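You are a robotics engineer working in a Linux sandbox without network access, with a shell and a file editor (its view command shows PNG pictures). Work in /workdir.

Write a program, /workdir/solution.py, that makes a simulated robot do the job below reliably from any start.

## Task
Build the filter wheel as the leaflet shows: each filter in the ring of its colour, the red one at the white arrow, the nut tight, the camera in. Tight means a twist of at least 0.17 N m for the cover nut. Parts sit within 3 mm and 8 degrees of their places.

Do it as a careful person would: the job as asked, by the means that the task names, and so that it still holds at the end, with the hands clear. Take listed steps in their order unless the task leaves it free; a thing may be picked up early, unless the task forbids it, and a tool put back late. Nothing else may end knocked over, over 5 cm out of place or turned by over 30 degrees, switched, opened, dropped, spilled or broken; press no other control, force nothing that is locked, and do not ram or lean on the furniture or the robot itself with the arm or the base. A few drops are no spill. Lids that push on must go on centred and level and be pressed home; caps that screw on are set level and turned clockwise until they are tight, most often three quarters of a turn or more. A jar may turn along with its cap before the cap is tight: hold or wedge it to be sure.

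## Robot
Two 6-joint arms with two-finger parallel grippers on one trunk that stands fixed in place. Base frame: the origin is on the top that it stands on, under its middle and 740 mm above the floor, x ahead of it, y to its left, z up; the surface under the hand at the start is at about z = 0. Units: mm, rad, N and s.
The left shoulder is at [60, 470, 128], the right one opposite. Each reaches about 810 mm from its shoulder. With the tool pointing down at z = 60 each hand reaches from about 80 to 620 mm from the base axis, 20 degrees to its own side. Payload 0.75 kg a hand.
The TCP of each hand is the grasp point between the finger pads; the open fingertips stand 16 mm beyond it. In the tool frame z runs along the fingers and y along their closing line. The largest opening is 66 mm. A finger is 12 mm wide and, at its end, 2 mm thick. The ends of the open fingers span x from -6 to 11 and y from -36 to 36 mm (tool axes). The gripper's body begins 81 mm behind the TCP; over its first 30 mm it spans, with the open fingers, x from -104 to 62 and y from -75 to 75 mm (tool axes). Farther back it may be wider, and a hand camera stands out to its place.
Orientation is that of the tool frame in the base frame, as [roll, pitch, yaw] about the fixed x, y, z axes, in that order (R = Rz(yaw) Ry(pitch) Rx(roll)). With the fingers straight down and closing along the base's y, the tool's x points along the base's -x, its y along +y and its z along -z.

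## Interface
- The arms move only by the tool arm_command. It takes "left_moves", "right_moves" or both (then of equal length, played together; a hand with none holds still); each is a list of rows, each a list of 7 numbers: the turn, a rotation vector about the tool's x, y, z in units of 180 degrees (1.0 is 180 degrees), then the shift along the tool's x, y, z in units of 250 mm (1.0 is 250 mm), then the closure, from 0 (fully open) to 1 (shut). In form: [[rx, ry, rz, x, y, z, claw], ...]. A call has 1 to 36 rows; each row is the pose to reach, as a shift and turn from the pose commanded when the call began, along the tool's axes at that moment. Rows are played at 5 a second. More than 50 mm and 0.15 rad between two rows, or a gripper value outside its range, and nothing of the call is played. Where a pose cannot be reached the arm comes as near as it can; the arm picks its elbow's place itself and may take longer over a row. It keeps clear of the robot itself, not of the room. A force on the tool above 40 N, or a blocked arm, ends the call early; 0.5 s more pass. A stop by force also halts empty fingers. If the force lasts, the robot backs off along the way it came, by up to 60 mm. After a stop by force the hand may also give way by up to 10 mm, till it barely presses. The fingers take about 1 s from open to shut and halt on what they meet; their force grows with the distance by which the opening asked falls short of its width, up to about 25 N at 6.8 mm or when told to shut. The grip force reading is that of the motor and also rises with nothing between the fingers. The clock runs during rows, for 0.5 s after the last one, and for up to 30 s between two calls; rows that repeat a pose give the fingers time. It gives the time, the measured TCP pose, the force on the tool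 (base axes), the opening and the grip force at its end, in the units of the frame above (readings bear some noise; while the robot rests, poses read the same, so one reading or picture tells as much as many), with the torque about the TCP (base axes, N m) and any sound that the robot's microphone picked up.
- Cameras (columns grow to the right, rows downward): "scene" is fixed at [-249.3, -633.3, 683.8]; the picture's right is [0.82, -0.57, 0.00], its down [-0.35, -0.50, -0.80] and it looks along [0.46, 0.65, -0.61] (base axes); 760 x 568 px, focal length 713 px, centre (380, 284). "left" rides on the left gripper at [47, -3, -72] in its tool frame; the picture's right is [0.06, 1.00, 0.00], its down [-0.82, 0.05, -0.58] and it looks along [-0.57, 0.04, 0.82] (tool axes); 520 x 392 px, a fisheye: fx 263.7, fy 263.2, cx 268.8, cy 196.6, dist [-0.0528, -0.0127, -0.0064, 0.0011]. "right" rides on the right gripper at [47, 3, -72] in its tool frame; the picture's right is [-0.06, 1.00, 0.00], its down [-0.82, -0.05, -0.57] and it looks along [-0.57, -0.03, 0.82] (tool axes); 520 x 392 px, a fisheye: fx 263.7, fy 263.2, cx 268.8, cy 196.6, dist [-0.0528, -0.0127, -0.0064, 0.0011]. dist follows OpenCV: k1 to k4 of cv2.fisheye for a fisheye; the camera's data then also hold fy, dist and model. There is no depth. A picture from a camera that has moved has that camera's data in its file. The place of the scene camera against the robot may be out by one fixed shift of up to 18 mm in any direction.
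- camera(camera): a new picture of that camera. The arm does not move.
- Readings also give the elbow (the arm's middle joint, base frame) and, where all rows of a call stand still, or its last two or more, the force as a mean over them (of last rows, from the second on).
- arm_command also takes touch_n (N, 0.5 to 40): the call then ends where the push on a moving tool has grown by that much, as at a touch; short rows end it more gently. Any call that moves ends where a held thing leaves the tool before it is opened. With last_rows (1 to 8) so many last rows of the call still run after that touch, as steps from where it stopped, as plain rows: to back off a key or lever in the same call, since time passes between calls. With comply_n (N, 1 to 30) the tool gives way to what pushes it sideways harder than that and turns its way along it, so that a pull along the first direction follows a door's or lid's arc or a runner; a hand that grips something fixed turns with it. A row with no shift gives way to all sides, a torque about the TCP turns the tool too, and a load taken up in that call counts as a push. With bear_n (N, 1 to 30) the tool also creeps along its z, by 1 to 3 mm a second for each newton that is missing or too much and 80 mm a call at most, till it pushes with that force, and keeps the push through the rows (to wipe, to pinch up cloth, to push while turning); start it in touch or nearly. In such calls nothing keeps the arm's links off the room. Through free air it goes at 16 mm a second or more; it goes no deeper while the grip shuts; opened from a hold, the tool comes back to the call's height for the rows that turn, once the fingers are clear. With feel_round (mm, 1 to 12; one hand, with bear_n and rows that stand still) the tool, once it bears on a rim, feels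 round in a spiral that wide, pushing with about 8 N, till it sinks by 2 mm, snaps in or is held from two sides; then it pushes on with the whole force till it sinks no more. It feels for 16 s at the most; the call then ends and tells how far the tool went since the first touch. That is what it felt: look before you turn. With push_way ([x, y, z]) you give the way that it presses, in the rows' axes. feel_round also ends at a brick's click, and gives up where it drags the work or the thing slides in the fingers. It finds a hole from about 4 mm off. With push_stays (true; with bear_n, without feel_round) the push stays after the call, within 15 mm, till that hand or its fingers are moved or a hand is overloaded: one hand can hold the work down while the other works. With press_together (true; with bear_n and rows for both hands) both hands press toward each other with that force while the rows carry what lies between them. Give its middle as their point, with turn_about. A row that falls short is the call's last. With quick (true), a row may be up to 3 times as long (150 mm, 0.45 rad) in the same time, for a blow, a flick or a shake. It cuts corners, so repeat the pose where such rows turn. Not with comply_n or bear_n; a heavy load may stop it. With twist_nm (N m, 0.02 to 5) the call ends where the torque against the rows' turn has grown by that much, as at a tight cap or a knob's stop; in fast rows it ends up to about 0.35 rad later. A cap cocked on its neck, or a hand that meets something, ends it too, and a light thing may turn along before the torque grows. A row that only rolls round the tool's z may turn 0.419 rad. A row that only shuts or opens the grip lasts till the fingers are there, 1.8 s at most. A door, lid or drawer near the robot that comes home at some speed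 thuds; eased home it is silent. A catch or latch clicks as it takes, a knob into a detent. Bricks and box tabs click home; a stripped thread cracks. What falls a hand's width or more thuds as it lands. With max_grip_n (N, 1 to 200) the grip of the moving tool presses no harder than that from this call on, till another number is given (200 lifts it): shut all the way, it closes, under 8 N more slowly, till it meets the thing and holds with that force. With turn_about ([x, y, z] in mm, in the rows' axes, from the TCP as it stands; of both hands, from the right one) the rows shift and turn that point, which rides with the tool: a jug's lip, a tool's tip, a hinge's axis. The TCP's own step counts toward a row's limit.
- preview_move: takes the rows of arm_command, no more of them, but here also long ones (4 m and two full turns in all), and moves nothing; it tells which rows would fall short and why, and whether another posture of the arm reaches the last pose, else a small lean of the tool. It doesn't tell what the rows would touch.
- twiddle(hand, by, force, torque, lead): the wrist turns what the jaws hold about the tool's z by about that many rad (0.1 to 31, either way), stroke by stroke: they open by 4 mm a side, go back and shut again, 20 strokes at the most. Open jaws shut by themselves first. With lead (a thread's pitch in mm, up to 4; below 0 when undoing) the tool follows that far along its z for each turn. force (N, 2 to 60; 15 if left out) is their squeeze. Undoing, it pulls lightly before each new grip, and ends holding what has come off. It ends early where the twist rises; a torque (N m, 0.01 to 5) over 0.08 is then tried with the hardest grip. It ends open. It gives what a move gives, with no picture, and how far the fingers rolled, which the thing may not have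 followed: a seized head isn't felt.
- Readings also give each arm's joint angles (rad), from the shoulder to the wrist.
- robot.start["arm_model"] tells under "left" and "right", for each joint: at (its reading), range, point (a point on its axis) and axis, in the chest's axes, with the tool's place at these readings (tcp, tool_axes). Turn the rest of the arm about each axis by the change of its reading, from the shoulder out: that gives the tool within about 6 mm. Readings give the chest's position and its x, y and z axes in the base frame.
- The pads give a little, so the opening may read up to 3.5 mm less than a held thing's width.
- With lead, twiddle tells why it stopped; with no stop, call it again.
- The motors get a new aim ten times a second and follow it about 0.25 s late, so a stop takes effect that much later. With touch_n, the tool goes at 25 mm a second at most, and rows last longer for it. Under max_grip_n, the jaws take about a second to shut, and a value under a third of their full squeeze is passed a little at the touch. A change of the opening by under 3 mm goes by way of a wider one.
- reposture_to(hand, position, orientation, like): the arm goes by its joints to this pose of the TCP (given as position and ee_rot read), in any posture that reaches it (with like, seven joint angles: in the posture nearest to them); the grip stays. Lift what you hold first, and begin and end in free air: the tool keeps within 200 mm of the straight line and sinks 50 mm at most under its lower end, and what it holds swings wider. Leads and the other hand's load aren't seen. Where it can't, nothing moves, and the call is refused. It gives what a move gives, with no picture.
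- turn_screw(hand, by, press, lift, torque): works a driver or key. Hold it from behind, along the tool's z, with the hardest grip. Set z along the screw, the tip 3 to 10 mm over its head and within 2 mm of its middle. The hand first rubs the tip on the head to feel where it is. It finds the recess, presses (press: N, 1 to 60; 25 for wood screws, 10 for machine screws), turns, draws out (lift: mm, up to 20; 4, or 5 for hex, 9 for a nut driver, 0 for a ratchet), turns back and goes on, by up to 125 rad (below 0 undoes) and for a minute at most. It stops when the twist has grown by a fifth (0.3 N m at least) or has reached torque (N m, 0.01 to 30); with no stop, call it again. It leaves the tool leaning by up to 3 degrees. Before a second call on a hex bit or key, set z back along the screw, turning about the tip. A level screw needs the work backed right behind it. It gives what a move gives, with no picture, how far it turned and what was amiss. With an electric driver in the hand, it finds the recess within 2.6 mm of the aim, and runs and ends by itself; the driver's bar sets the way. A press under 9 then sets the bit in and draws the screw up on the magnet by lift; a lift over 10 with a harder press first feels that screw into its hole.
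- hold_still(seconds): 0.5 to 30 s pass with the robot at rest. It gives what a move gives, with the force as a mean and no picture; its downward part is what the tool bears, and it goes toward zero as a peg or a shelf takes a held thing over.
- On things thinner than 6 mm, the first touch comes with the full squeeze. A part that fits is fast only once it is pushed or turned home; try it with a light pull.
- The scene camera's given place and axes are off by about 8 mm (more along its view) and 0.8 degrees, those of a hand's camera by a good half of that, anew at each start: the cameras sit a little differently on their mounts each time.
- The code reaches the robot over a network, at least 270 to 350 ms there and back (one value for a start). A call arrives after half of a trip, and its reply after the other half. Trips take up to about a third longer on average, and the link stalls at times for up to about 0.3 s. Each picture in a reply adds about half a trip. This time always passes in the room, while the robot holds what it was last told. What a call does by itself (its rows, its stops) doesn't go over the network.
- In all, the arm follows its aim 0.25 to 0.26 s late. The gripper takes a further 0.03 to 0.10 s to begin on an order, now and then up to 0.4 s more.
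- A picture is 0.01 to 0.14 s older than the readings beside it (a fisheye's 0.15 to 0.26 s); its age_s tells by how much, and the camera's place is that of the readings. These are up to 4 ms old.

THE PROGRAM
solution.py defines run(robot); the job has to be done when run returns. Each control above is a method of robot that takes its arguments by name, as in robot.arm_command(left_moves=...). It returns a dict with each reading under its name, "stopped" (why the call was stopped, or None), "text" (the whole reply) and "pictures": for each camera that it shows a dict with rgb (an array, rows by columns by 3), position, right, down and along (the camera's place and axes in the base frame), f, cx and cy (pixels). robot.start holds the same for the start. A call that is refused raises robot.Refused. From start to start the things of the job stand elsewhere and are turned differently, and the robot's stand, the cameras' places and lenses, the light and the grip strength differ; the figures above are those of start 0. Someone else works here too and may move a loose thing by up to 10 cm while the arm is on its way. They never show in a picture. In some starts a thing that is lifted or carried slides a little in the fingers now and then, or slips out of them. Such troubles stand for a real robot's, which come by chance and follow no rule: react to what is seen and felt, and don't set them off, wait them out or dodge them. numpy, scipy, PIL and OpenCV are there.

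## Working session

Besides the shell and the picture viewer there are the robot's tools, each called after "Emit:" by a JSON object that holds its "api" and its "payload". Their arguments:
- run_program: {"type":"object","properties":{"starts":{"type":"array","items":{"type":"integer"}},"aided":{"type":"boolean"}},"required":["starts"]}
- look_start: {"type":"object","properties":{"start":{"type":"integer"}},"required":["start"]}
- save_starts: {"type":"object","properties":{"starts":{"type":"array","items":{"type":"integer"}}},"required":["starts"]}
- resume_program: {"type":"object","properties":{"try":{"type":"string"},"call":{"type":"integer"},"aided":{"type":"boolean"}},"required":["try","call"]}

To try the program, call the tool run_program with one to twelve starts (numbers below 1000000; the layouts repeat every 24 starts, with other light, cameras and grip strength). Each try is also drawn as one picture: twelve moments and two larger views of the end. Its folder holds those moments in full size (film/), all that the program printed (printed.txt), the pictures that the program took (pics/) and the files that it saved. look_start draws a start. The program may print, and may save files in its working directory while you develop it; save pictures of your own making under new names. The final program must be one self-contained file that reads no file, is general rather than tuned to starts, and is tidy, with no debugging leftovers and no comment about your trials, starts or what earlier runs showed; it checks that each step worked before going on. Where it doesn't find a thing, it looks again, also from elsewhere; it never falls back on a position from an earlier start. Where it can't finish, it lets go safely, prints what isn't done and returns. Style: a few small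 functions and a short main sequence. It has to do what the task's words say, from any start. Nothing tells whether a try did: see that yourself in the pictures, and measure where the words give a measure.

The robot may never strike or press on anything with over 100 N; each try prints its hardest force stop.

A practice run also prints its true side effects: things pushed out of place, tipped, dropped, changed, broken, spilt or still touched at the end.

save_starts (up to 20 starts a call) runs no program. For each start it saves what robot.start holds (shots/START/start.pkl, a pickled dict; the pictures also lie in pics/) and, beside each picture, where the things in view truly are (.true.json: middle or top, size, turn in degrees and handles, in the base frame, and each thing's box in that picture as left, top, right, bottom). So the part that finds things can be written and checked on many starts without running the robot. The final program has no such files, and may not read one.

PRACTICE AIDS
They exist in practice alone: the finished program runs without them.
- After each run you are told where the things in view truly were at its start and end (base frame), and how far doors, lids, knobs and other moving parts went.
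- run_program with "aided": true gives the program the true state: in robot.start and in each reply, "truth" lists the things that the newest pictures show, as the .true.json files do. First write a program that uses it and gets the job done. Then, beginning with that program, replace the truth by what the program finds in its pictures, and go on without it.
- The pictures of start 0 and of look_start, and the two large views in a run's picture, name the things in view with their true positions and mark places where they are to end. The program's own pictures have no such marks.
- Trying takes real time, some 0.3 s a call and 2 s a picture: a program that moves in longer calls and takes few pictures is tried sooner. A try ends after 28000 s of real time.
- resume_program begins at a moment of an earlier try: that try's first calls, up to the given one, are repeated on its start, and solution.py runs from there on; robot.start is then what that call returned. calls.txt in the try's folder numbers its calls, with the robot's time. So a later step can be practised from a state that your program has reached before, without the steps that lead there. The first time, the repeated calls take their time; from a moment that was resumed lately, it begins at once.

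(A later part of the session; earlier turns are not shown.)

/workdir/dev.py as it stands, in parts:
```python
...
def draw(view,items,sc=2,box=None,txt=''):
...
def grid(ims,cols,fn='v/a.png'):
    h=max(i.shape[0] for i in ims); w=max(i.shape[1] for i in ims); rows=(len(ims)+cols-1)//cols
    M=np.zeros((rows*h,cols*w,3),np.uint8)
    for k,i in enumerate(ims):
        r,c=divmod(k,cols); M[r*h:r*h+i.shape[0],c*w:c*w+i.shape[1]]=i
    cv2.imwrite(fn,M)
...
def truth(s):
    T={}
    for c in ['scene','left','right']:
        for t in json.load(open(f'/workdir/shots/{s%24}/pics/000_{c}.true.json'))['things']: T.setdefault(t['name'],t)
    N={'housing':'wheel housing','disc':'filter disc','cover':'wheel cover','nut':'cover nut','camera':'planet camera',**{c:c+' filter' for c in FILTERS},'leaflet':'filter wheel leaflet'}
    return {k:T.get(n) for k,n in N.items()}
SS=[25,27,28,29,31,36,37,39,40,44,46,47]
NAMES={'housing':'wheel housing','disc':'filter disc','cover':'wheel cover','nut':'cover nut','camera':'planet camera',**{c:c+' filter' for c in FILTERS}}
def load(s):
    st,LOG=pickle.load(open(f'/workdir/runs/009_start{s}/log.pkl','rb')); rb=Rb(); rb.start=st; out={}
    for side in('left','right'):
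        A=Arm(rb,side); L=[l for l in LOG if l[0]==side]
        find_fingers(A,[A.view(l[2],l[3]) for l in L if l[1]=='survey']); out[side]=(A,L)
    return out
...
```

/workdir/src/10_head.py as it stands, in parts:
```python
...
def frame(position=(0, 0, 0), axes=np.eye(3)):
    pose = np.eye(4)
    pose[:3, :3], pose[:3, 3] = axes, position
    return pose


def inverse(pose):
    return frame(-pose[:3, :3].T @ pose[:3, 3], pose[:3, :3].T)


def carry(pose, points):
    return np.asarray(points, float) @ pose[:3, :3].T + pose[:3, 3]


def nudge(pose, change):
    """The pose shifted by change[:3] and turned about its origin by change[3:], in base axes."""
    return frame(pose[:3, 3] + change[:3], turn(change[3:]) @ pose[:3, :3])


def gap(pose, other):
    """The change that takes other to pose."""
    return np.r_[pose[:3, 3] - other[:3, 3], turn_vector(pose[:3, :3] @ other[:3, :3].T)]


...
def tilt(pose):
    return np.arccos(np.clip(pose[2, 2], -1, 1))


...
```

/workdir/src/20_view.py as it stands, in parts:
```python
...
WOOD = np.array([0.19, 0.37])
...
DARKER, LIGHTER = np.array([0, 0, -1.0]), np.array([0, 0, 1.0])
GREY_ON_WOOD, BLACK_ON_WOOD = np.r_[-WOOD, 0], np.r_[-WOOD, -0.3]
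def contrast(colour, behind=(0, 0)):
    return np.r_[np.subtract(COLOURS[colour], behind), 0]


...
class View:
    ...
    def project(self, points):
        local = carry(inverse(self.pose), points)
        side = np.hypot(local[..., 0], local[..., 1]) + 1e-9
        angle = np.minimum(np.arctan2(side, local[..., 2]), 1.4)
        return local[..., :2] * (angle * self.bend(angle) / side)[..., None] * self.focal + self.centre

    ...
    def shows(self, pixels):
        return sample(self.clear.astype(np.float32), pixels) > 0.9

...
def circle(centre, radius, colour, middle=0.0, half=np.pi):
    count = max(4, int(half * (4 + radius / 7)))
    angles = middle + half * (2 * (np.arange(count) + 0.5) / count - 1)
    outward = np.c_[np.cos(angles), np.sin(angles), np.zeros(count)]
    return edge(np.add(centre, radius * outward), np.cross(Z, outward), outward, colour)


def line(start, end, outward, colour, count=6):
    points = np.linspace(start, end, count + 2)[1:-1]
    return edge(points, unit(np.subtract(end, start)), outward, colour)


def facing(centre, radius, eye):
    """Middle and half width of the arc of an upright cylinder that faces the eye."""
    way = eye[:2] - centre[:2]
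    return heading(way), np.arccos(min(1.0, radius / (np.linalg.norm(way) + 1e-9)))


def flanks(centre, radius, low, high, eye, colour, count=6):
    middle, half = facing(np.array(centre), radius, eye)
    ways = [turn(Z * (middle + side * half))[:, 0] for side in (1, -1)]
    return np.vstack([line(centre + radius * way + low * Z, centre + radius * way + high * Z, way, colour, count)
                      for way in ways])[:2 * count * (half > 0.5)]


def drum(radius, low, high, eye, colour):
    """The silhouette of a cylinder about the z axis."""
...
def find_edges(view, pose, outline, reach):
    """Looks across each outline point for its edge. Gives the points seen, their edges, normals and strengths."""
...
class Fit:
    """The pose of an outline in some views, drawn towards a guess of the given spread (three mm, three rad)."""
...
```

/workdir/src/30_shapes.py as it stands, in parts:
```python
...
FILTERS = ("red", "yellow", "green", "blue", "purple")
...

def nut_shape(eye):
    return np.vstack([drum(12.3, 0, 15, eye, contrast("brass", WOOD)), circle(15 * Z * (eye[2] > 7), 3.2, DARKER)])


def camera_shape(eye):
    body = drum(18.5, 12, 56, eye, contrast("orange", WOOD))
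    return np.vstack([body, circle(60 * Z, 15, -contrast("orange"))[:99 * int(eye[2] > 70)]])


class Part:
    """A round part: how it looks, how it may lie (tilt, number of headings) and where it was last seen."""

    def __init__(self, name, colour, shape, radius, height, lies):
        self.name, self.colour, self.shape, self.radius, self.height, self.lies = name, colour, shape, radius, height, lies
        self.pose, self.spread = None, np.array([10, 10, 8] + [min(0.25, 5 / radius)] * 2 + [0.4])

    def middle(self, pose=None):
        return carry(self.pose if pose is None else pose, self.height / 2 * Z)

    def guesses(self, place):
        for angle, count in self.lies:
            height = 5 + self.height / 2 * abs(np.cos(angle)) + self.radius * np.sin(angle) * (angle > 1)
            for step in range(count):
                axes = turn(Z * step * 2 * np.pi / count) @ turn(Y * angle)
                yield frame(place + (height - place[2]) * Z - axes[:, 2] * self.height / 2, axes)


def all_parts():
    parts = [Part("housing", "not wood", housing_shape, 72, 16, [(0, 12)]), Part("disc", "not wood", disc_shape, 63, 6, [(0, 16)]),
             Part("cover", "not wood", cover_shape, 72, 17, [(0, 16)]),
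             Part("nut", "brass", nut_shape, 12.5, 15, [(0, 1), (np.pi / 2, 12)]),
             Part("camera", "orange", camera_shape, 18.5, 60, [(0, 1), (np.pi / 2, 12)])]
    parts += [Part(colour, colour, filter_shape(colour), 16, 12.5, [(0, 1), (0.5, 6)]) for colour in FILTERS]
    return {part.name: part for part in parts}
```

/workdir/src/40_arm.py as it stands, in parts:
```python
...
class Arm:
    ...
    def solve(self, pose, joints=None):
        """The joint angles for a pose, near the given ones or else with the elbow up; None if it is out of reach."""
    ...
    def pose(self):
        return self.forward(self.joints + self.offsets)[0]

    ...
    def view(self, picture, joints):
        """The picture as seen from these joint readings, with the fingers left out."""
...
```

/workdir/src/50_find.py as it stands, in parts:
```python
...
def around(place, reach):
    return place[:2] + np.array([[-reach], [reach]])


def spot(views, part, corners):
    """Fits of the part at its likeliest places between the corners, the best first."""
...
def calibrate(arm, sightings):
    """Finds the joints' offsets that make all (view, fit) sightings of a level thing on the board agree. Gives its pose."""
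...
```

View /workdir/v/a.png

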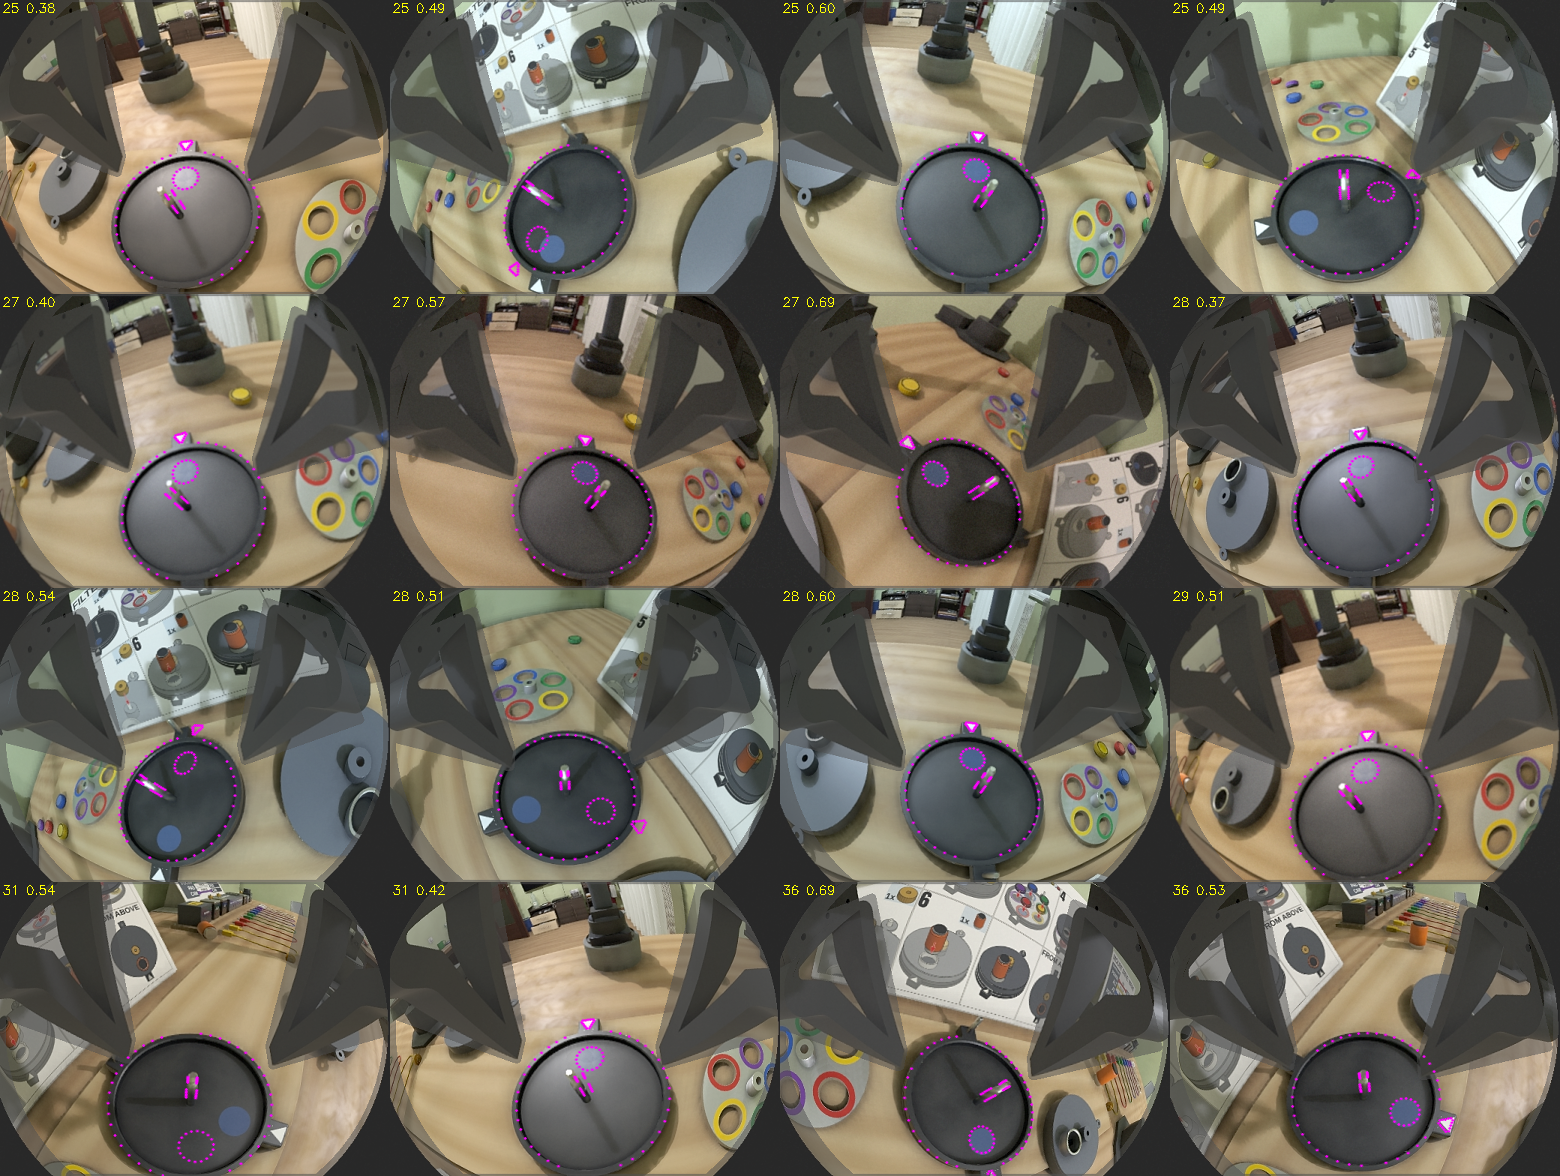

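```bash
cd /workdir && python3 - <<'E'
s=open('src/30_shapes.py').read()
a=s.index('def nut_shape'); b=s.index('class Part')
s=s[:a]+'''def nut_shape(eye):
    brass = contrast("brass", WOOD)
    boss = np.vstack([drum(7.5, 0, 3, eye, brass)[:99 * int(eye[2] < 4)], circle(0 * Z, 3.2, DARKER)[:99 * int(eye[2] < -20)]])
    return np.vstack([drum(12.3, 4, 15, eye, brass), circle(15 * Z, 3.2, DARKER) if eye[2] > 35 else boss])


def camera_shape(eye):
    orange, middle = contrast("orange", WOOD), facing(np.zeros(3), 18.5, eye)
    cap = circle(60 * Z, 16.5, -contrast("orange")) if eye[2] > 90 else drum(16.5, 57, 60, eye, BLACK_ON_WOOD)
    nose = flanks(np.zeros(3), 15.9, 0, 11, eye, GREY_ON_WOOD, 4)[:99 * int(eye[2] < 90)]
    return np.vstack([drum(18.5, 12, 56, eye, orange), cap, nose])


'''+s[b:]
open('src/30_shapes.py','w').write(s)
E
cat > h10.py <<'E'
from dev import *
from multiprocessing import Pool
def job(s):
    D=load(s); P=all_parts(); out=''; res={}; C=pickle.load(open('cal2.pkl','rb'))[s]
    for side,(A,L) in D.items():
        A.offsets,A.mount,H=C[side]
        for k in range(2):
            V=[A.view(l[2],l[3]) for l in L if l[1]=='cal']
            S=[(v,Fit([v],housing_shape,H,P['housing'].spread)) for v in V]
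            H=calibrate(A,[x for x in S if x[1].score>0.55])
        E=[gap(f.pose,H)*[1,1,1,57,57,57] for v,f in S]
        out+=f'{s} {side[0]} {np.array([f.score for v,f in S])} sd {np.std(E,0)} H {H[:3,3].round(1)} off {(A.offsets*1e3).round()}\n'
        res[side]=(A.offsets,A.mount,H)
    return out,res
if __name__=='__main__':
    R=Pool(2).map(job,SS); print(''.join(r[0] for r in R)); pickle.dump({s:r[1] for s,r in zip(SS,R)},open('cal3.pkl','wb'))
E
cat > h11.py <<'E'
from dev import *
from multiprocessing import Pool
def job(s):
    D=load(s); P=all_parts(); out=''; res={}; C=pickle.load(open('cal3.pkl','rb'))[s]; T=truth(s); ims=[]
    for side,(A,L) in D.items():
        A.offsets,A.mount,H=C[side]
        hc=[t for l in L for t in l[5] if t['name']=='wheel housing'][0]['centre']; W=frame([264.6,hc[1],9])@inverse(frame(H[:3,3]*[1,1,0]+9*Z,H[:3,:3]))
        V=[A.view(l[2],l[3]) for l in L if l[1]=='survey']
        for n in (('disc',)+FILTERS if side=='left' else ('cover','nut','camera')):
            if len(sys.argv)>1 and n not in sys.argv[1:]: continue
            p=P[n]; fs=spot(V,p,np.array([[-40,-20 if side=='left' else -520],[530,580 if side=='left' else 20]]))
            out+=f'{s} {n:7}'+' '.join('%.2f%s'%(f.score,'*' if np.linalg.norm((carry(W,p.middle(f.pose))-T[n]['centre'])[:2])<22 else ' ') for f in fs).ljust(20)
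            LL=[l for l in L if l[1]==NAMES[n]]
            if len(LL)<2: out+='\n'; continue
            t=[t for t in LL[1][5] if t['name']==NAMES[n]][0]; c=np.array(t['centre']); VV=[A.view(l[2],l[3]) for l in LL]
            fs=spot(VV,p,around(c,40))
            if not fs: out+=' NONE\n'; continue
            f=fs[0]; c0=carry(W@f.pose,Z*{'disc':10.5,'cover':15.5}.get(n,p.height/2))
            out+=' | %.2f %s tilt %.0f/%d\n'%(f.score,(c0-c).round(1),np.degrees(tilt(f.pose)),t['tilt']); res[n]=f.pose
            if f.score<0.62 or abs(np.degrees(tilt(f.pose))-t['tilt'])>6: ims+=[draw(v,[(p.shape,f.pose)],sc=2,box=55,txt='%d %.2f'%(s,f.score)) for v in VV]
    return out,res,ims
if __name__=='__main__':
    R=Pool(2).map(job,SS); L=''.join(r[0] for r in R).split('\n'); print('\n'.join(sorted(L,key=lambda l:l[3:9]))); pickle.dump({s:r[1] for s,r in zip(SS,R)},open('poses.pkl','wb'))
    ims=[i for r in R for i in r[2]]; print(len(ims)); ims and grid(ims[:42],6)
E
export OMP_NUM_THREADS=1; time python3 h10.py; time python3 h11.py
```

```text
25 l [0.86 0.83 0.83 0.86 0.48 0.84 0.83] sd [0.18 0.12 0.2  0.26 0.38 0.25] H [256.7  55.6   8.2] off [ -0.  -3.   4.  35.  16. -45.]
25 r [0.9  0.88 0.91 0.9  0.77 0.9  0.9 ] sd [0.11 0.09 0.13 0.19 0.21 0.32] H [269.2  54.7   8.5] off [ -1.   3.  -3. -42.  26. -15.]
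27 l [0.81 0.83 0.77 0.79 0.49 0.79 0.84] sd [0.12 0.12 0.29 0.32 0.21 0.25] H [263.9 -40.6   8.7] off [ -2.  -9.   8.  12.  -4. -98.]
27 r [0.89 0.88 0.86 0.86 0.78 0.83 0.86] sd [0.17 0.17 0.22 0.31 0.31 0.33] H [261.2 -42.    8.4] off [ -1.   0.  -5. -11.  44. -26.]
28 l [0.84 0.83 0.78 0.84 0.52 0.86 0.83] sd [0.13 0.06 0.2  0.3  0.24 0.21] H [278.  -36.5   8.7] off [ -1.   1.   9. -33. -52. -21.]
28 r [0.87 0.88 0.86 0.88 0.79 0.88 0.9 ] sd [0.15 0.15 0.23 0.19 0.24 0.28] H [264.6 -43.4   7.8] off [ -1.   1.   1. -30.  25. -16.]
29 l [0.82 0.82 0.74 0.85 0.51 0.84 0.88] sd [0.11 0.25 0.25 0.2  0.22 0.21] H [269.3  57.8   8.7] off [ -1.  -6.  -5.  17. -13.  25.]
29 r [0.89 0.87 0.84 0.86 0.76 0.82 0.85] sd [0.08 0.21 0.18 0.21 0.21 0.31] H [268.8  60.1   8.2] off [ -1.  -9.   2.  11. -19.  -4.]
31 l [0.88 0.84 0.84 0.84 0.52 0.85 0.84] sd [0.13 0.11 0.16 0.14 0.16 0.2 ] H [266.4 -41.5   8.9] off [ -0.   0.  -2.  13. -19.  22.]
31 r [0.85 0.89 0.87 0.88 0.8  0.88 0.86] sd [0.2  0.1  0.27 0.17 0.21 0.22] H [278.6 -41.3   7.8] off [ -0.  -2.   2. -15. -60. -13.]
36 l [0.87 0.85 0.78 0.81 0.53 0.83 0.86] sd [0.09 0.35 0.35 0.31 0.28 0.33] H [265.2  13.8   8. ] off [ -1.  -1.   2. -27.  21. -21.]
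36 r [0.87 0.86 0.88 0.94 0.8  0.86 0.86] sd [0.16 0.13 0.19 0.24 0.27 0.36] H [267.8   5.7   7.9] off [  0.  -1.   1. -38.  18.  36.]
37 l [0.86 0.83 0.81 0.8  0.51 0.82 0.86] sd [0.26 0.22 0.21 0.33 0.27 0.26] H [268.6  59.4   8.3] off [ -2.  -4.  -3.  10. -14.  19.]
37 r [0.9  0.88 0.89 0.87 0.79 0.86 0.84] sd [0.14 0.12 0.11 0.25 0.22 0.33] H [267.6  54.7   8.4] off [  3.   4.   4. -58.  16. -26.]
39 l [0.85 0.81 0.83 0.84 0.46 0.86 0.8 ] sd [0.37 0.24 0.3  0.24 0.36 0.2 ] H [261.  -35.    8.1] off [ -1.   0.  10. -44.  48. -10.]
39 r [0.93 0.89 0.82 0.88 0.79 0.85 0.84] sd [0.1  0.17 0.15 0.12 0.21 0.31] H [272.6 -46.    8.7] off [  1.   4.  -3. -55.   5. -71.]
40 l [0.82 0.81 0.8  0.84 0.48 0.87 0.86] sd [0.36 0.16 0.13 0.49 0.42 0.34] H [266.4 -41.6   9.3] off [-1.  0. -6. 19. -8. 40.]
40 r [0.92 0.89 0.86 0.92 0.81 0.89 0.87] sd [0.21 0.18 0.19 0.17 0.13 0.27] H [274.5 -41.2   7.8] off [  0.   1.  -0.  -6. -38. -42.]
44 l [0.81 0.84 0.78 0.81 0.49 0.84 0.83] sd [0.24 0.17 0.23 0.42 0.21 0.22] H [260.5  59.2   8.4] off [-1. -2. -2.  2. 31. -2.]
44 r [0.88 0.91 0.85 0.83 0.8  0.87 0.87] sd [0.08 0.13 0.15 0.29 0.21 0.31] H [259.4  66.1   8.8] off [  1.  -2.  -0.  46. -12. -40.]
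46 l [0.83 0.78 0.81 0.8  0.48 0.82 0.85] sd [0.13 0.13 0.34 0.31 0.31 0.24] H [268.  -39.1   8.3] off [ -3. -11.   7.  -2.  -9. -28.]
46 r [0.93 0.88 0.86 0.9  0.79 0.84 0.88] sd [0.15 0.15 0.1  0.12 0.3  0.27] H [265.4 -34.3   8.1] off [ -0. -12.   8.  42. -37.  29.]
47 l [0.83 0.81 0.86 0.84 0.52 0.87 0.86] sd [0.06 0.14 0.12 0.22 0.17 0.23] H [268.6 -39.8   8.7] off [ -0.  -1.   5.  -2. -25. -20.]
47 r [0.87 0.87 0.91 0.89 0.82 0.87 0.91] sd [0.12 0.14 0.28 0.31 0.27 0.3 ] H [261.3 -40.2   8.1] off [ -1.  -4.  -2.  -4.  32. -19.]


25 blue   0.54* 0.26  0.26     | 0.49 [-3.5 -0.1 -0.1] tilt 8/0
27 blue   0.49* 0.29           | 0.44 [0.4 0.4 0.8] tilt 8/0
28 blue   0.50* 0.31  0.14     | 0.44 [-4.6 -0.1 -1.2] tilt 10/0
29 blue   0.53* 0.28  0.19     | 0.39 [2.6 0.3 2.1] tilt 8/0
31 blue   0.50* 0.22           | 0.44 [-4.2  0.5 -1.1] tilt 2/0
36 blue   0.52* 0.28  0.24     | 0.45 [-2.8 -0.6  1.6] tilt 9/0
37 blue   0.54* 0.28  0.20     | 0.44 [ 0.5 -0.2  2.1] tilt 9/0
39 blue   0.52* 0.23           | 0.49 [-4.2  0.2  0.9] tilt 8/0
40 blue   0.53* 0.26           | 0.44 [-1.6  0.8  0.1] tilt 4/0
44 blue   0.51* 0.21  0.20     | 0.46 [-2.9  0.4  1.2] tilt 7/0
46 blue   0.48* 0.23           | 0.47 [2.8 0.9 0.7] tilt 9/0
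47 blue   0.51* 0.28           | 0.50 [-5.   0.1  1.5] tilt 10/0
25 camera 0.64*                | 0.54 [-1.  -0.2 -5.2] tilt 1/0
27 camera 0.63* 0.13           | 0.58 [-2.1 -0.2 -5.9] tilt 1/0
28 camera 0.62* 0.39           | 0.57 [-3.1 -0.9 -3.9] tilt 2/0
29 camera 0.55*                | 0.49 [0.6 1.4 1.3] tilt 86/79
31 camera 0.52* 0.21           | 0.48 [-2.2 -0.6 -2. ] tilt 94/90
36 camera 0.57* 0.12           | 0.59 [-3.4 -0.4 -5.8] tilt 0/0
37 camera 0.60*                | 0.55 [-7.8 -1.5 -4.7] tilt 1/0
39 camera 0.58* 0.22           | 0.43 [ 4.2  0.6 -1.7] tilt 84/90
40 camera 0.62* 0.18           | 0.63 [-4.6  0.7 -1.5] tilt 83/82
44 camera 0.59*                | 0.57 [-4.   0.4  0.7] tilt 84/83
46 camera 0.59*                | 0.59 [-0.3 -0.5 -2.9] tilt 1/0
47 camera 0.51*                | 0.58 [-1.3  0.1 -3.4] tilt 0/0
25 cover  0.89* 0.17  0.12     | 0.85 [-10.   -2.3  -0.6] tilt 0/0
27 cover  0.80* 0.38  0.12     | 0.65 [-9.5  5.5 -1.3] tilt 5/5
28 cover  0.84* 0.39  0.12     | 0.88 [-11.6  -0.3  -1.5] tilt 0/0
29 cover  0.81* 0.16  0.16     | 0.80 [ 9.3 -1.5 -1.1] tilt 0/0
31 cover  0.77* 0.37  0.14     | 0.85 [-0.7 -8.5 -0.6] tilt 5/5
36 cover  0.81* 0.35  0.11     | 0.78 [-2.2  8.9 -2. ] tilt 0/0
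37 cover  0.81* 0.15  0.15     | 0.83 [-5.5 -8.9 -0.9] tilt 0/0
39 cover  0.91* 0.40  0.19     | 0.86 [-11.3  -0.3  -0.2] tilt 0/0
40 cover  0.83* 0.39  0.17     | 0.90 [-11.3  -1.8  -1.2] tilt 0/0
44 cover  0.86* 0.16  0.16     | 0.88 [-11.1  -0.4   0. ] tilt 0/0
46 cover  0.89* 0.41  0.11     | 0.89 [-9.6 -0.3 -0.8] tilt 0/0
47 cover  0.84* 0.39  0.17    
25 disc   0.76* 0.11  0.05     | 0.86 [-2.3  0.8 -1.4] tilt 0/0
27 disc   0.73* 0.06  0.03     | 0.80 [ 0.4  0.4 -0.7] tilt 0/0
28 disc   0.80* 0.06  0.03     | 0.83 [-3.4 -0.3 -1.7] tilt 0/0
29 disc   0.52* 0.09  0.05     | 0.77 [ 1.6 -0.8 -0.7] tilt 1/0
31 disc   0.80* 0.08  0.07     | 0.82 [-2.6 -0.5 -0.5] tilt 0/0
36 disc   0.77* 0.11  0.05     | 0.85 [-1.8  0.2 -0.4] tilt 0/0
37 disc   0.70* 0.08  0.07     | 0.84 [ 0.2 -0.7 -0.7] tilt 0/0
39 disc   0.80* 0.14  0.11     | 0.81 [-2.7  0.7 -1.4] tilt 0/0
40 disc   0.83* 0.06  0.05     | 0.81 [-0.8 -0.3 -0.6] tilt 0/0
44 disc   0.71* 0.06  0.05     | 0.81 [-1.6  0.8 -1.4] tilt 0/0
46 disc   0.68* 0.05  0.03     | 0.76 [ 1.8 -0.5 -1.1] tilt 1/0
47 disc   0.86* 0.08  0.05     | 0.80 [-2.9  0.5 -0.7] tilt 0/0
25 green  0.53* 0.19           | 0.46 [-3.6  0.5  0.3] tilt 12/0
27 green  0.48* 0.28  0.11     | 0.48 [ 0.6 -0.1  0.7] tilt 8/0
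28 green  0.65* 0.22  0.13     | 0.48 [-5.8  3.1 -1.1] tilt 4/0
29 green  0.45* 0.19  0.12     | 0.43 [ 4.  -0.5 -1.9] tilt 6/0
31 green  0.64* 0.21  0.15     | 0.41 [-3.8  2.2 -1.1] tilt 34/36
36 green  0.65* 0.26  0.13     | 0.44 [-2.7  1.5 -0.9] tilt 2/0
37 green  0.50* 0.23  0.13     | 0.41 [ 1.3 -0.2 -2.7] tilt 3/0
39 green  0.51* 0.23  0.15     | 0.46 [-4.4  0.9 -3.4] tilt 3/0
40 green  0.59* 0.18  0.11     | 0.51 [-1.2  2.   1.2] tilt 4/0
44 green  0.51* 0.18  0.14     | 0.43 [-2.4  0.9  1.3] tilt 8/0
46 green  0.51* 0.23           | 0.46 [2.6 0.9 0.1] tilt 4/0
47 green  0.54* 0.27  0.13     | 0.50 [-5.1  1.1  1.4] tilt 8/0
25 nut    0.64* 0.55  0.53     | 0.80 [-1.6 -0.3 -0.6] tilt 1/0
27 nut    0.57* 0.51  0.41     | 0.87 [-3.1  0.2 -0.1] tilt 1/0
28 nut    0.85* 0.46  0.42     | 0.79 [-4.6  0.  -1.6] tilt 0/0
29 nut    0.76* 0.50  0.45     | 0.76 [ 0.9 -2.1 -0.7] tilt 0/0
31 nut    0.69* 0.47  0.40     | 0.57 [-3.3  0.2  1. ] tilt 92/90
36 nut    0.42  0.40* 0.38     | 0.56 [-3.8  0.5  0.1] tilt 91/90
37 nut    0.71* 0.48  0.47     | 0.82 [-7.1 -0.1 -0.5] tilt 1/0
39 nut    0.87* 0.49  0.46     | 0.80 [-3.6  0.5 -1.4] tilt 1/0
40 nut    0.85* 0.46  0.45     | 0.84 [-3.9  0.4 -0.9] tilt 1/0
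44 nut    0.78* 0.47  0.45     | 0.87 [-2.8  0.4 -0.7] tilt 1/0
46 nut    0.69  0.50  0.47     | 0.83 [-0.6 -0.6 -0.7] tilt 1/0
47 nut    0.57* 0.42  0.35     | 0.71 [-1.6 -0.9 -1. ] tilt 1/0
25 purple 0.58* 0.19           | 0.47 [-4.9  0.3 -0.2] tilt 35/39
27 purple 0.50* 0.16           | 0.42 [1.3 0.3 0.8] tilt 12/0
28 purple 0.55* 0.21  0.12     | 0.37 [-7.1 -2.4 -0.9] tilt 16/0
29 purple 0.56* 0.19           | 0.44 [ 4.3 -0.9 -0.6] tilt 23/24
31 purple 0.47* 0.19           | 0.43 [-5.4  0.3  1.2] tilt 13/0
36 purple 0.55* 0.19           | 0.44 [-2.8 -0.4  0.8] tilt 9/0
37 purple 0.53* 0.25           | 0.39 [ 1.3 -0.2 -2.1] tilt 5/0
39 purple 0.65* 0.26  0.18     | 0.51 [-4.4  2.3 -0.8] tilt 6/0
40 purple 0.62* 0.20           | 0.49 [-1.6  1.1 -0. ] tilt 0/0
44 purple 0.55* 0.18           | 0.41 [-3.1  0.7 -0. ] tilt 6/0
46 purple 0.50* 0.16           | 0.46 [4.3 1.1 0.9] tilt 8/0
47 purple 0.69* 0.22           | 0.52 [-6.5  0.6 -0.2] tilt 32/37
25 red    0.54* 0.26  0.22     | 0.39 [-5.1  0.8 -2.5] tilt 2/0
27 red    0.48* 0.18  0.18     | 0.45 [ 1.2  1.7 -0.7] tilt 7/0
28 red    0.57* 0.23  0.11     | 0.48 [-5.8 -0.5 -1.9] tilt 2/0
29 red    0.40* 0.26  0.16     | 0.43 [3.9 1.2 0.6] tilt 36/39
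31 red    0.60* 0.25  0.19     | 0.43 [-4.7 -0.3  1.5] tilt 12/0
36 red    0.62* 0.25  0.21     | 0.54 [-2.9 -0.4  0.3] tilt 27/32
37 red    0.54* 0.21  0.12     | 0.48 [1.  0.3 0.6] tilt 27/31
39 red    0.56* 0.28  0.22     | 0.44 [-6.9 -0.4 -0.2] tilt 6/0
40 red    0.53* 0.15  0.08     | 0.43 [-1.6  0.9  0.1] tilt 4/0
44 red    0.45* 0.28  0.25     | 0.43 [-2.9  0.5 -3.2] tilt 3/0
46 red    0.48* 0.19  0.06     | 0.49 [ 3.4  2.7 -0.5] tilt 5/0
47 red    0.65* 0.25  0.10     | 0.44 [-6.3 -0.5  0. ] tilt 33/37
25 yellow 0.47*                NONE
27 yellow 0.37* 0.26           | 0.37 [-0.8  1.3  0. ] tilt 7/0
28 yellow 0.44* 0.26           | 0.39 [-4.7 -0.3 -1.5] tilt 0/0
29 yellow 0.42*                | 0.26 [ 1.9  2.5 -0.8] tilt 23/23
31 yellow 0.52* 0.31           | 0.39 [-3.4 -2.5  1.7] tilt 10/0
36 yellow 0.51* 0.26           | 0.40 [-2.2  0.  -2.1] tilt 4/0
37 yellow 0.49*                NONE
39 yellow 0.50* 0.27           | 0.46 [-3.5 -0.1 -2.1] tilt 1/0
40 yellow 0.36* 0.31           | 0.40 [-1.6  0.6 -0.9] tilt 0/0
44 yellow 0.46*                NONE
46 yellow 0.33* 0.25           | 0.41 [-0.2  2.5 -0.1] tilt 8/0
47 yellow 0.52* 0.27           | 0.41 [-4.  -2.3  2.1] tilt 13/0
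140
real	0m34.925s
user	1m1.125s
sys	0m1.078s

real	2m14.099s
user	4m12.390s
sys	0m0.658s
```

View /workdir/v/a.png

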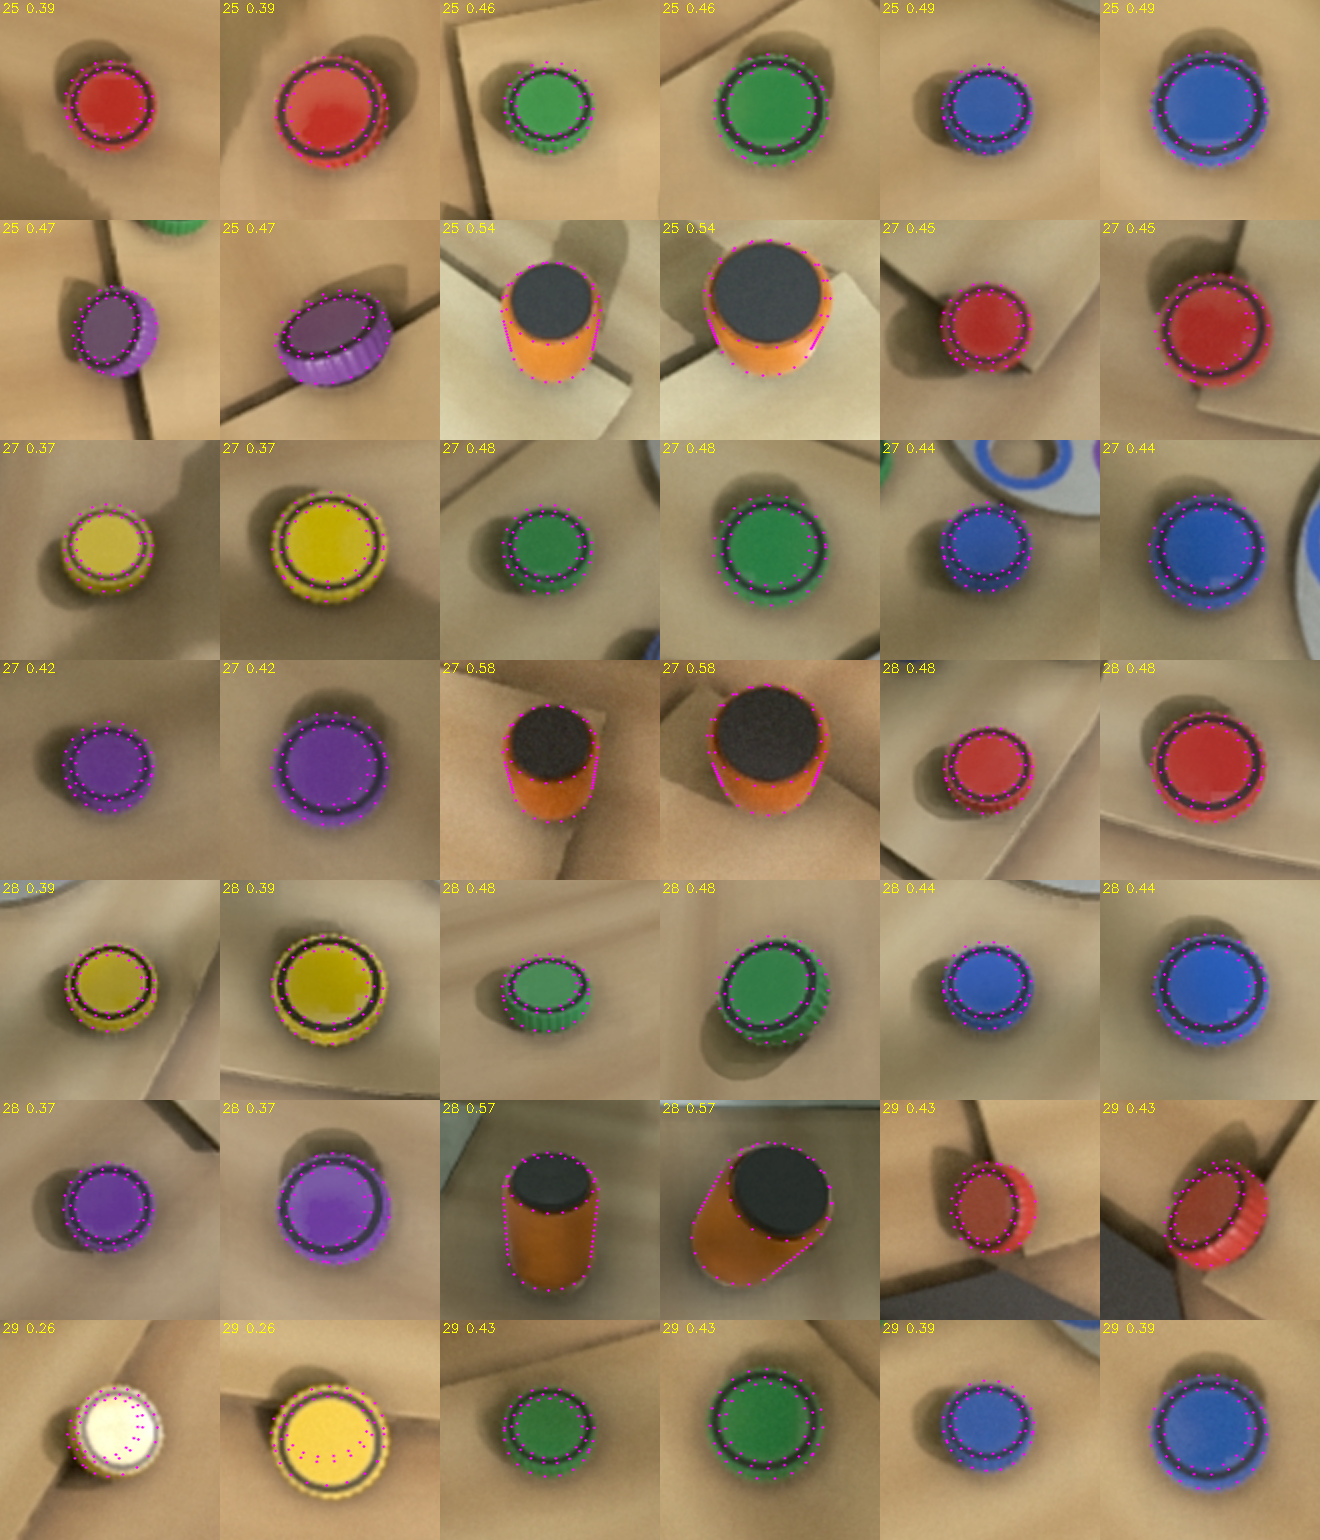

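```bash
cd /workdir && cat > h12.py <<'E'
from dev import *
C=pickle.load(open('cal3.pkl','rb')); PO=pickle.load(open('poses.pkl','rb'))
def fil(p,n):
    def shape(eye): return np.vstack([drum(p[0],p[1],p[2],eye,contrast(n,WOOD)),circle(12.5*Z,p[3],DARKER),circle(12.5*Z,p[4],LIGHTER)])
    return shape
def cam(p,n):
    def shape(eye):
        cap=circle(60*Z,p[3],-contrast('orange')) if eye[2]>90 else drum(p[3],p[2],60,eye,BLACK_ON_WOOD)
        nose=drum(p[4],0,p[1],eye,GREY_ON_WOOD); nose=nose[nose[:,2]<p[1]-.5][:99*int(eye[2]<90)]
        return np.vstack([drum(p[0],p[1],p[2],eye,contrast('orange',WOOD)),cap,nose])
    return shape
def nut(p,n):
    def shape(eye):
        b=contrast('brass',WOOD)
        return np.vstack([drum(p[0],p[1],15,eye,b),circle(15*Z,p[2],DARKER) if eye[2]>35 else drum(p[3],0,0.1,eye,b)[:99*int(eye[2]<6)]])
    return shape
def hou(p,n):
    def shape(eye):
        middle, half = facing(np.zeros(3), 72, eye)
        arrow = np.array([[-p[4], 0, p[5]], [-p[6], p[7], p[5]], [-p[6], -p[7], p[5]]])
        rim = np.vstack([circle(p[0] * Z, 72, BLACK_ON_WOOD, middle + np.pi, np.pi - half), circle(0 * Z, p[1], BLACK_ON_WOOD, middle, half)[:99 * (half > 0.3)]])
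        return np.vstack([rim[abs(rim[:, 1]) > 16], circle([-42, 0, p[2]], p[3], contrast("blue")),
                      flanks(np.zeros(3), p[8], 15, 38, eye, LIGHTER), flanks(np.zeros(3), p[9], 45, 57, eye, LIGHTER)]
                     + [line(arrow[k], arrow[k - 1], arrow.mean(0) - arrow[k - 2], LIGHTER, 5) for k in range(3)])
    return shape
DD={s:load(s) for s in SS}
def items(names):
    I=[]
    for s in SS:
        T=truth(s)
        for side,(A,L) in DD[s].items():
            A.offsets,A.mount,H=C[s][side]
            for n in names:
                if n=='housing': I.append((n,[A.view(l[2],l[3]) for l in L if l[1]=='cal'][::2],H,True)); continue
                LL=[l for l in L if l[1]==NAMES[n]]
                if len(LL)==2 and n in PO[s]:
                    flat=T[n]['tilt']==0; P=PO[s][n]
                    if flat: P=frame(carry(P,10*Z)-10*Z)
                    I.append((n,[A.view(l[2],l[3]) for l in LL],P,flat))
    return I
ims=[]
for names,mk,p in [(['red','green','blue','purple'],fil,[15.8,4,11,14,12]),(['camera'],cam,[18.5,11,57,16,15.9]),(['nut'],nut,[12.3,4,3.2,7.5]),(['housing'],hou,[16.2,72,9.3,14,73.4,16.8,88.5,8.6,3.95,3.1])]:
    I=items(names); p=np.array(p,float); poses=[i[2] for i in I]
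    for it in range(5):
        N=len(p); Hs=np.eye(N)*1.; g=np.zeros(N); sc=[]
        for k,(n,V,P0,flat) in enumerate(I):
            sp=np.array([10,10,8]+[0.002 if flat else .2]*2+[.4])
            f=Fit(V,mk(p,n),P0,sp,2,poses[k]); poses[k]=f.pose; sc.append(f.score); J=[];r=[]
            for v in V:
                eye=carry(inverse(f.pose),v.pose[:3,3]); o=mk(p,n)(eye); keep=v.shows(v.project(carry(f.pose,o[:,:3])))
                pts,e,nr,tr=find_edges(v,f.pose,o,3); m=lambda P,q:((v.project(carry(P,q))-e)*nr).sum(1); m0=m(f.pose,pts)
                O=[mk(p+1e-4*d,n)(eye) for d in np.eye(N)]
                if any(len(x)!=len(o) for x in O): continue
                w=np.sqrt(tr/(1+(m0/0.8)**2))
                J.append(np.array([m(f.pose,x[keep,:3])-m0 for x in O]+[m(nudge(f.pose,1e-4*d),pts)-m0 for d in np.eye(6)]).T/1e-4*w[:,None]); r.append(m0*w)
            if not J: continue
            J=np.vstack(J); r=np.concatenate(r); A_=J.T@J; b=J.T@r; B=np.linalg.inv(A_[N:,N:]+np.diag(1/sp**2))
            Hs+=A_[:N,:N]-A_[:N,N:]@B@A_[N:,:N]; g+=b[:N]-A_[:N,N:]@B@b[N:]
        p=p-np.linalg.solve(Hs,g)
    print(names,p,'score',np.percentile(sc,[0,10,50]),'z',np.array([P[2,3] for P,i in zip(poses,I) if i[3]]).round(1),'tilt',np.array([np.degrees(tilt(P)) for P,i in zip(poses,I) if not i[3]]).round())
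    ks=[k for k,i in enumerate(I) if not i[3]][:3]+[0]
    if names!=['housing']: ims+=[draw(v,[(mk(p,I[k][0]),poses[k])],sc=3,box=45) for k in ks[-3:] for v in I[k][1]]
grid(ims,6)
E
export OMP_NUM_THREADS=1; time python3 h12.py
```

```text
['red', 'green', 'blue', 'purple'] [16.07  4.07 10.18 14.61 12.27] score [0.73 0.75 0.79] z [-0.9  8.3  8.1  7.2  7.8  8.2 -1.   8.2 -2.6  7.6 -1.5 10.3  9.7 -0.6  8.9 -0.5 -0.5  8.9  8.7 10.2  9.5  9.5 -1.8  7.2  8.9 -1.7  9.4  1.2  9.   1.  -0.4  9.1  8.3  7.9  7.9
  8.3  8.  -1.   9.5  9.4] tilt [39. 39. 23. 35. 31. 31. 37. 37.]
['camera'] [18.36 12.12 55.89 15.39 15.66] score [0.44 0.45 0.61] z [ 5.6  5.7 -3.4  5.4  5.8  6.9  7. ] tilt [81. 94. 81. 81. 84.]
['nut'] [12.44  4.13  3.17  7.46] score [0.64 0.68 0.84] z [ 8.5  8.9  7.6 -0.8  8.5  8.2  8.1  8.9  8.5  7.7] tilt [91. 89.]
['housing'] [17.06 71.49 10.15 14.04 73.85 17.2  88.61  8.47  3.75  3.09] score [0.69 0.7  0.78] z [7.5 7.9 7.9 7.7 8.  7.  8.  7.6 8.1 7.2 7.2 7.2 7.7 7.7 7.5 8.  8.6 7.1 8.  8.1 7.7 7.3 8.1 7.5] tilt []
real	0m44.155s
user	0m40.863s
sys	0m1.692s
```

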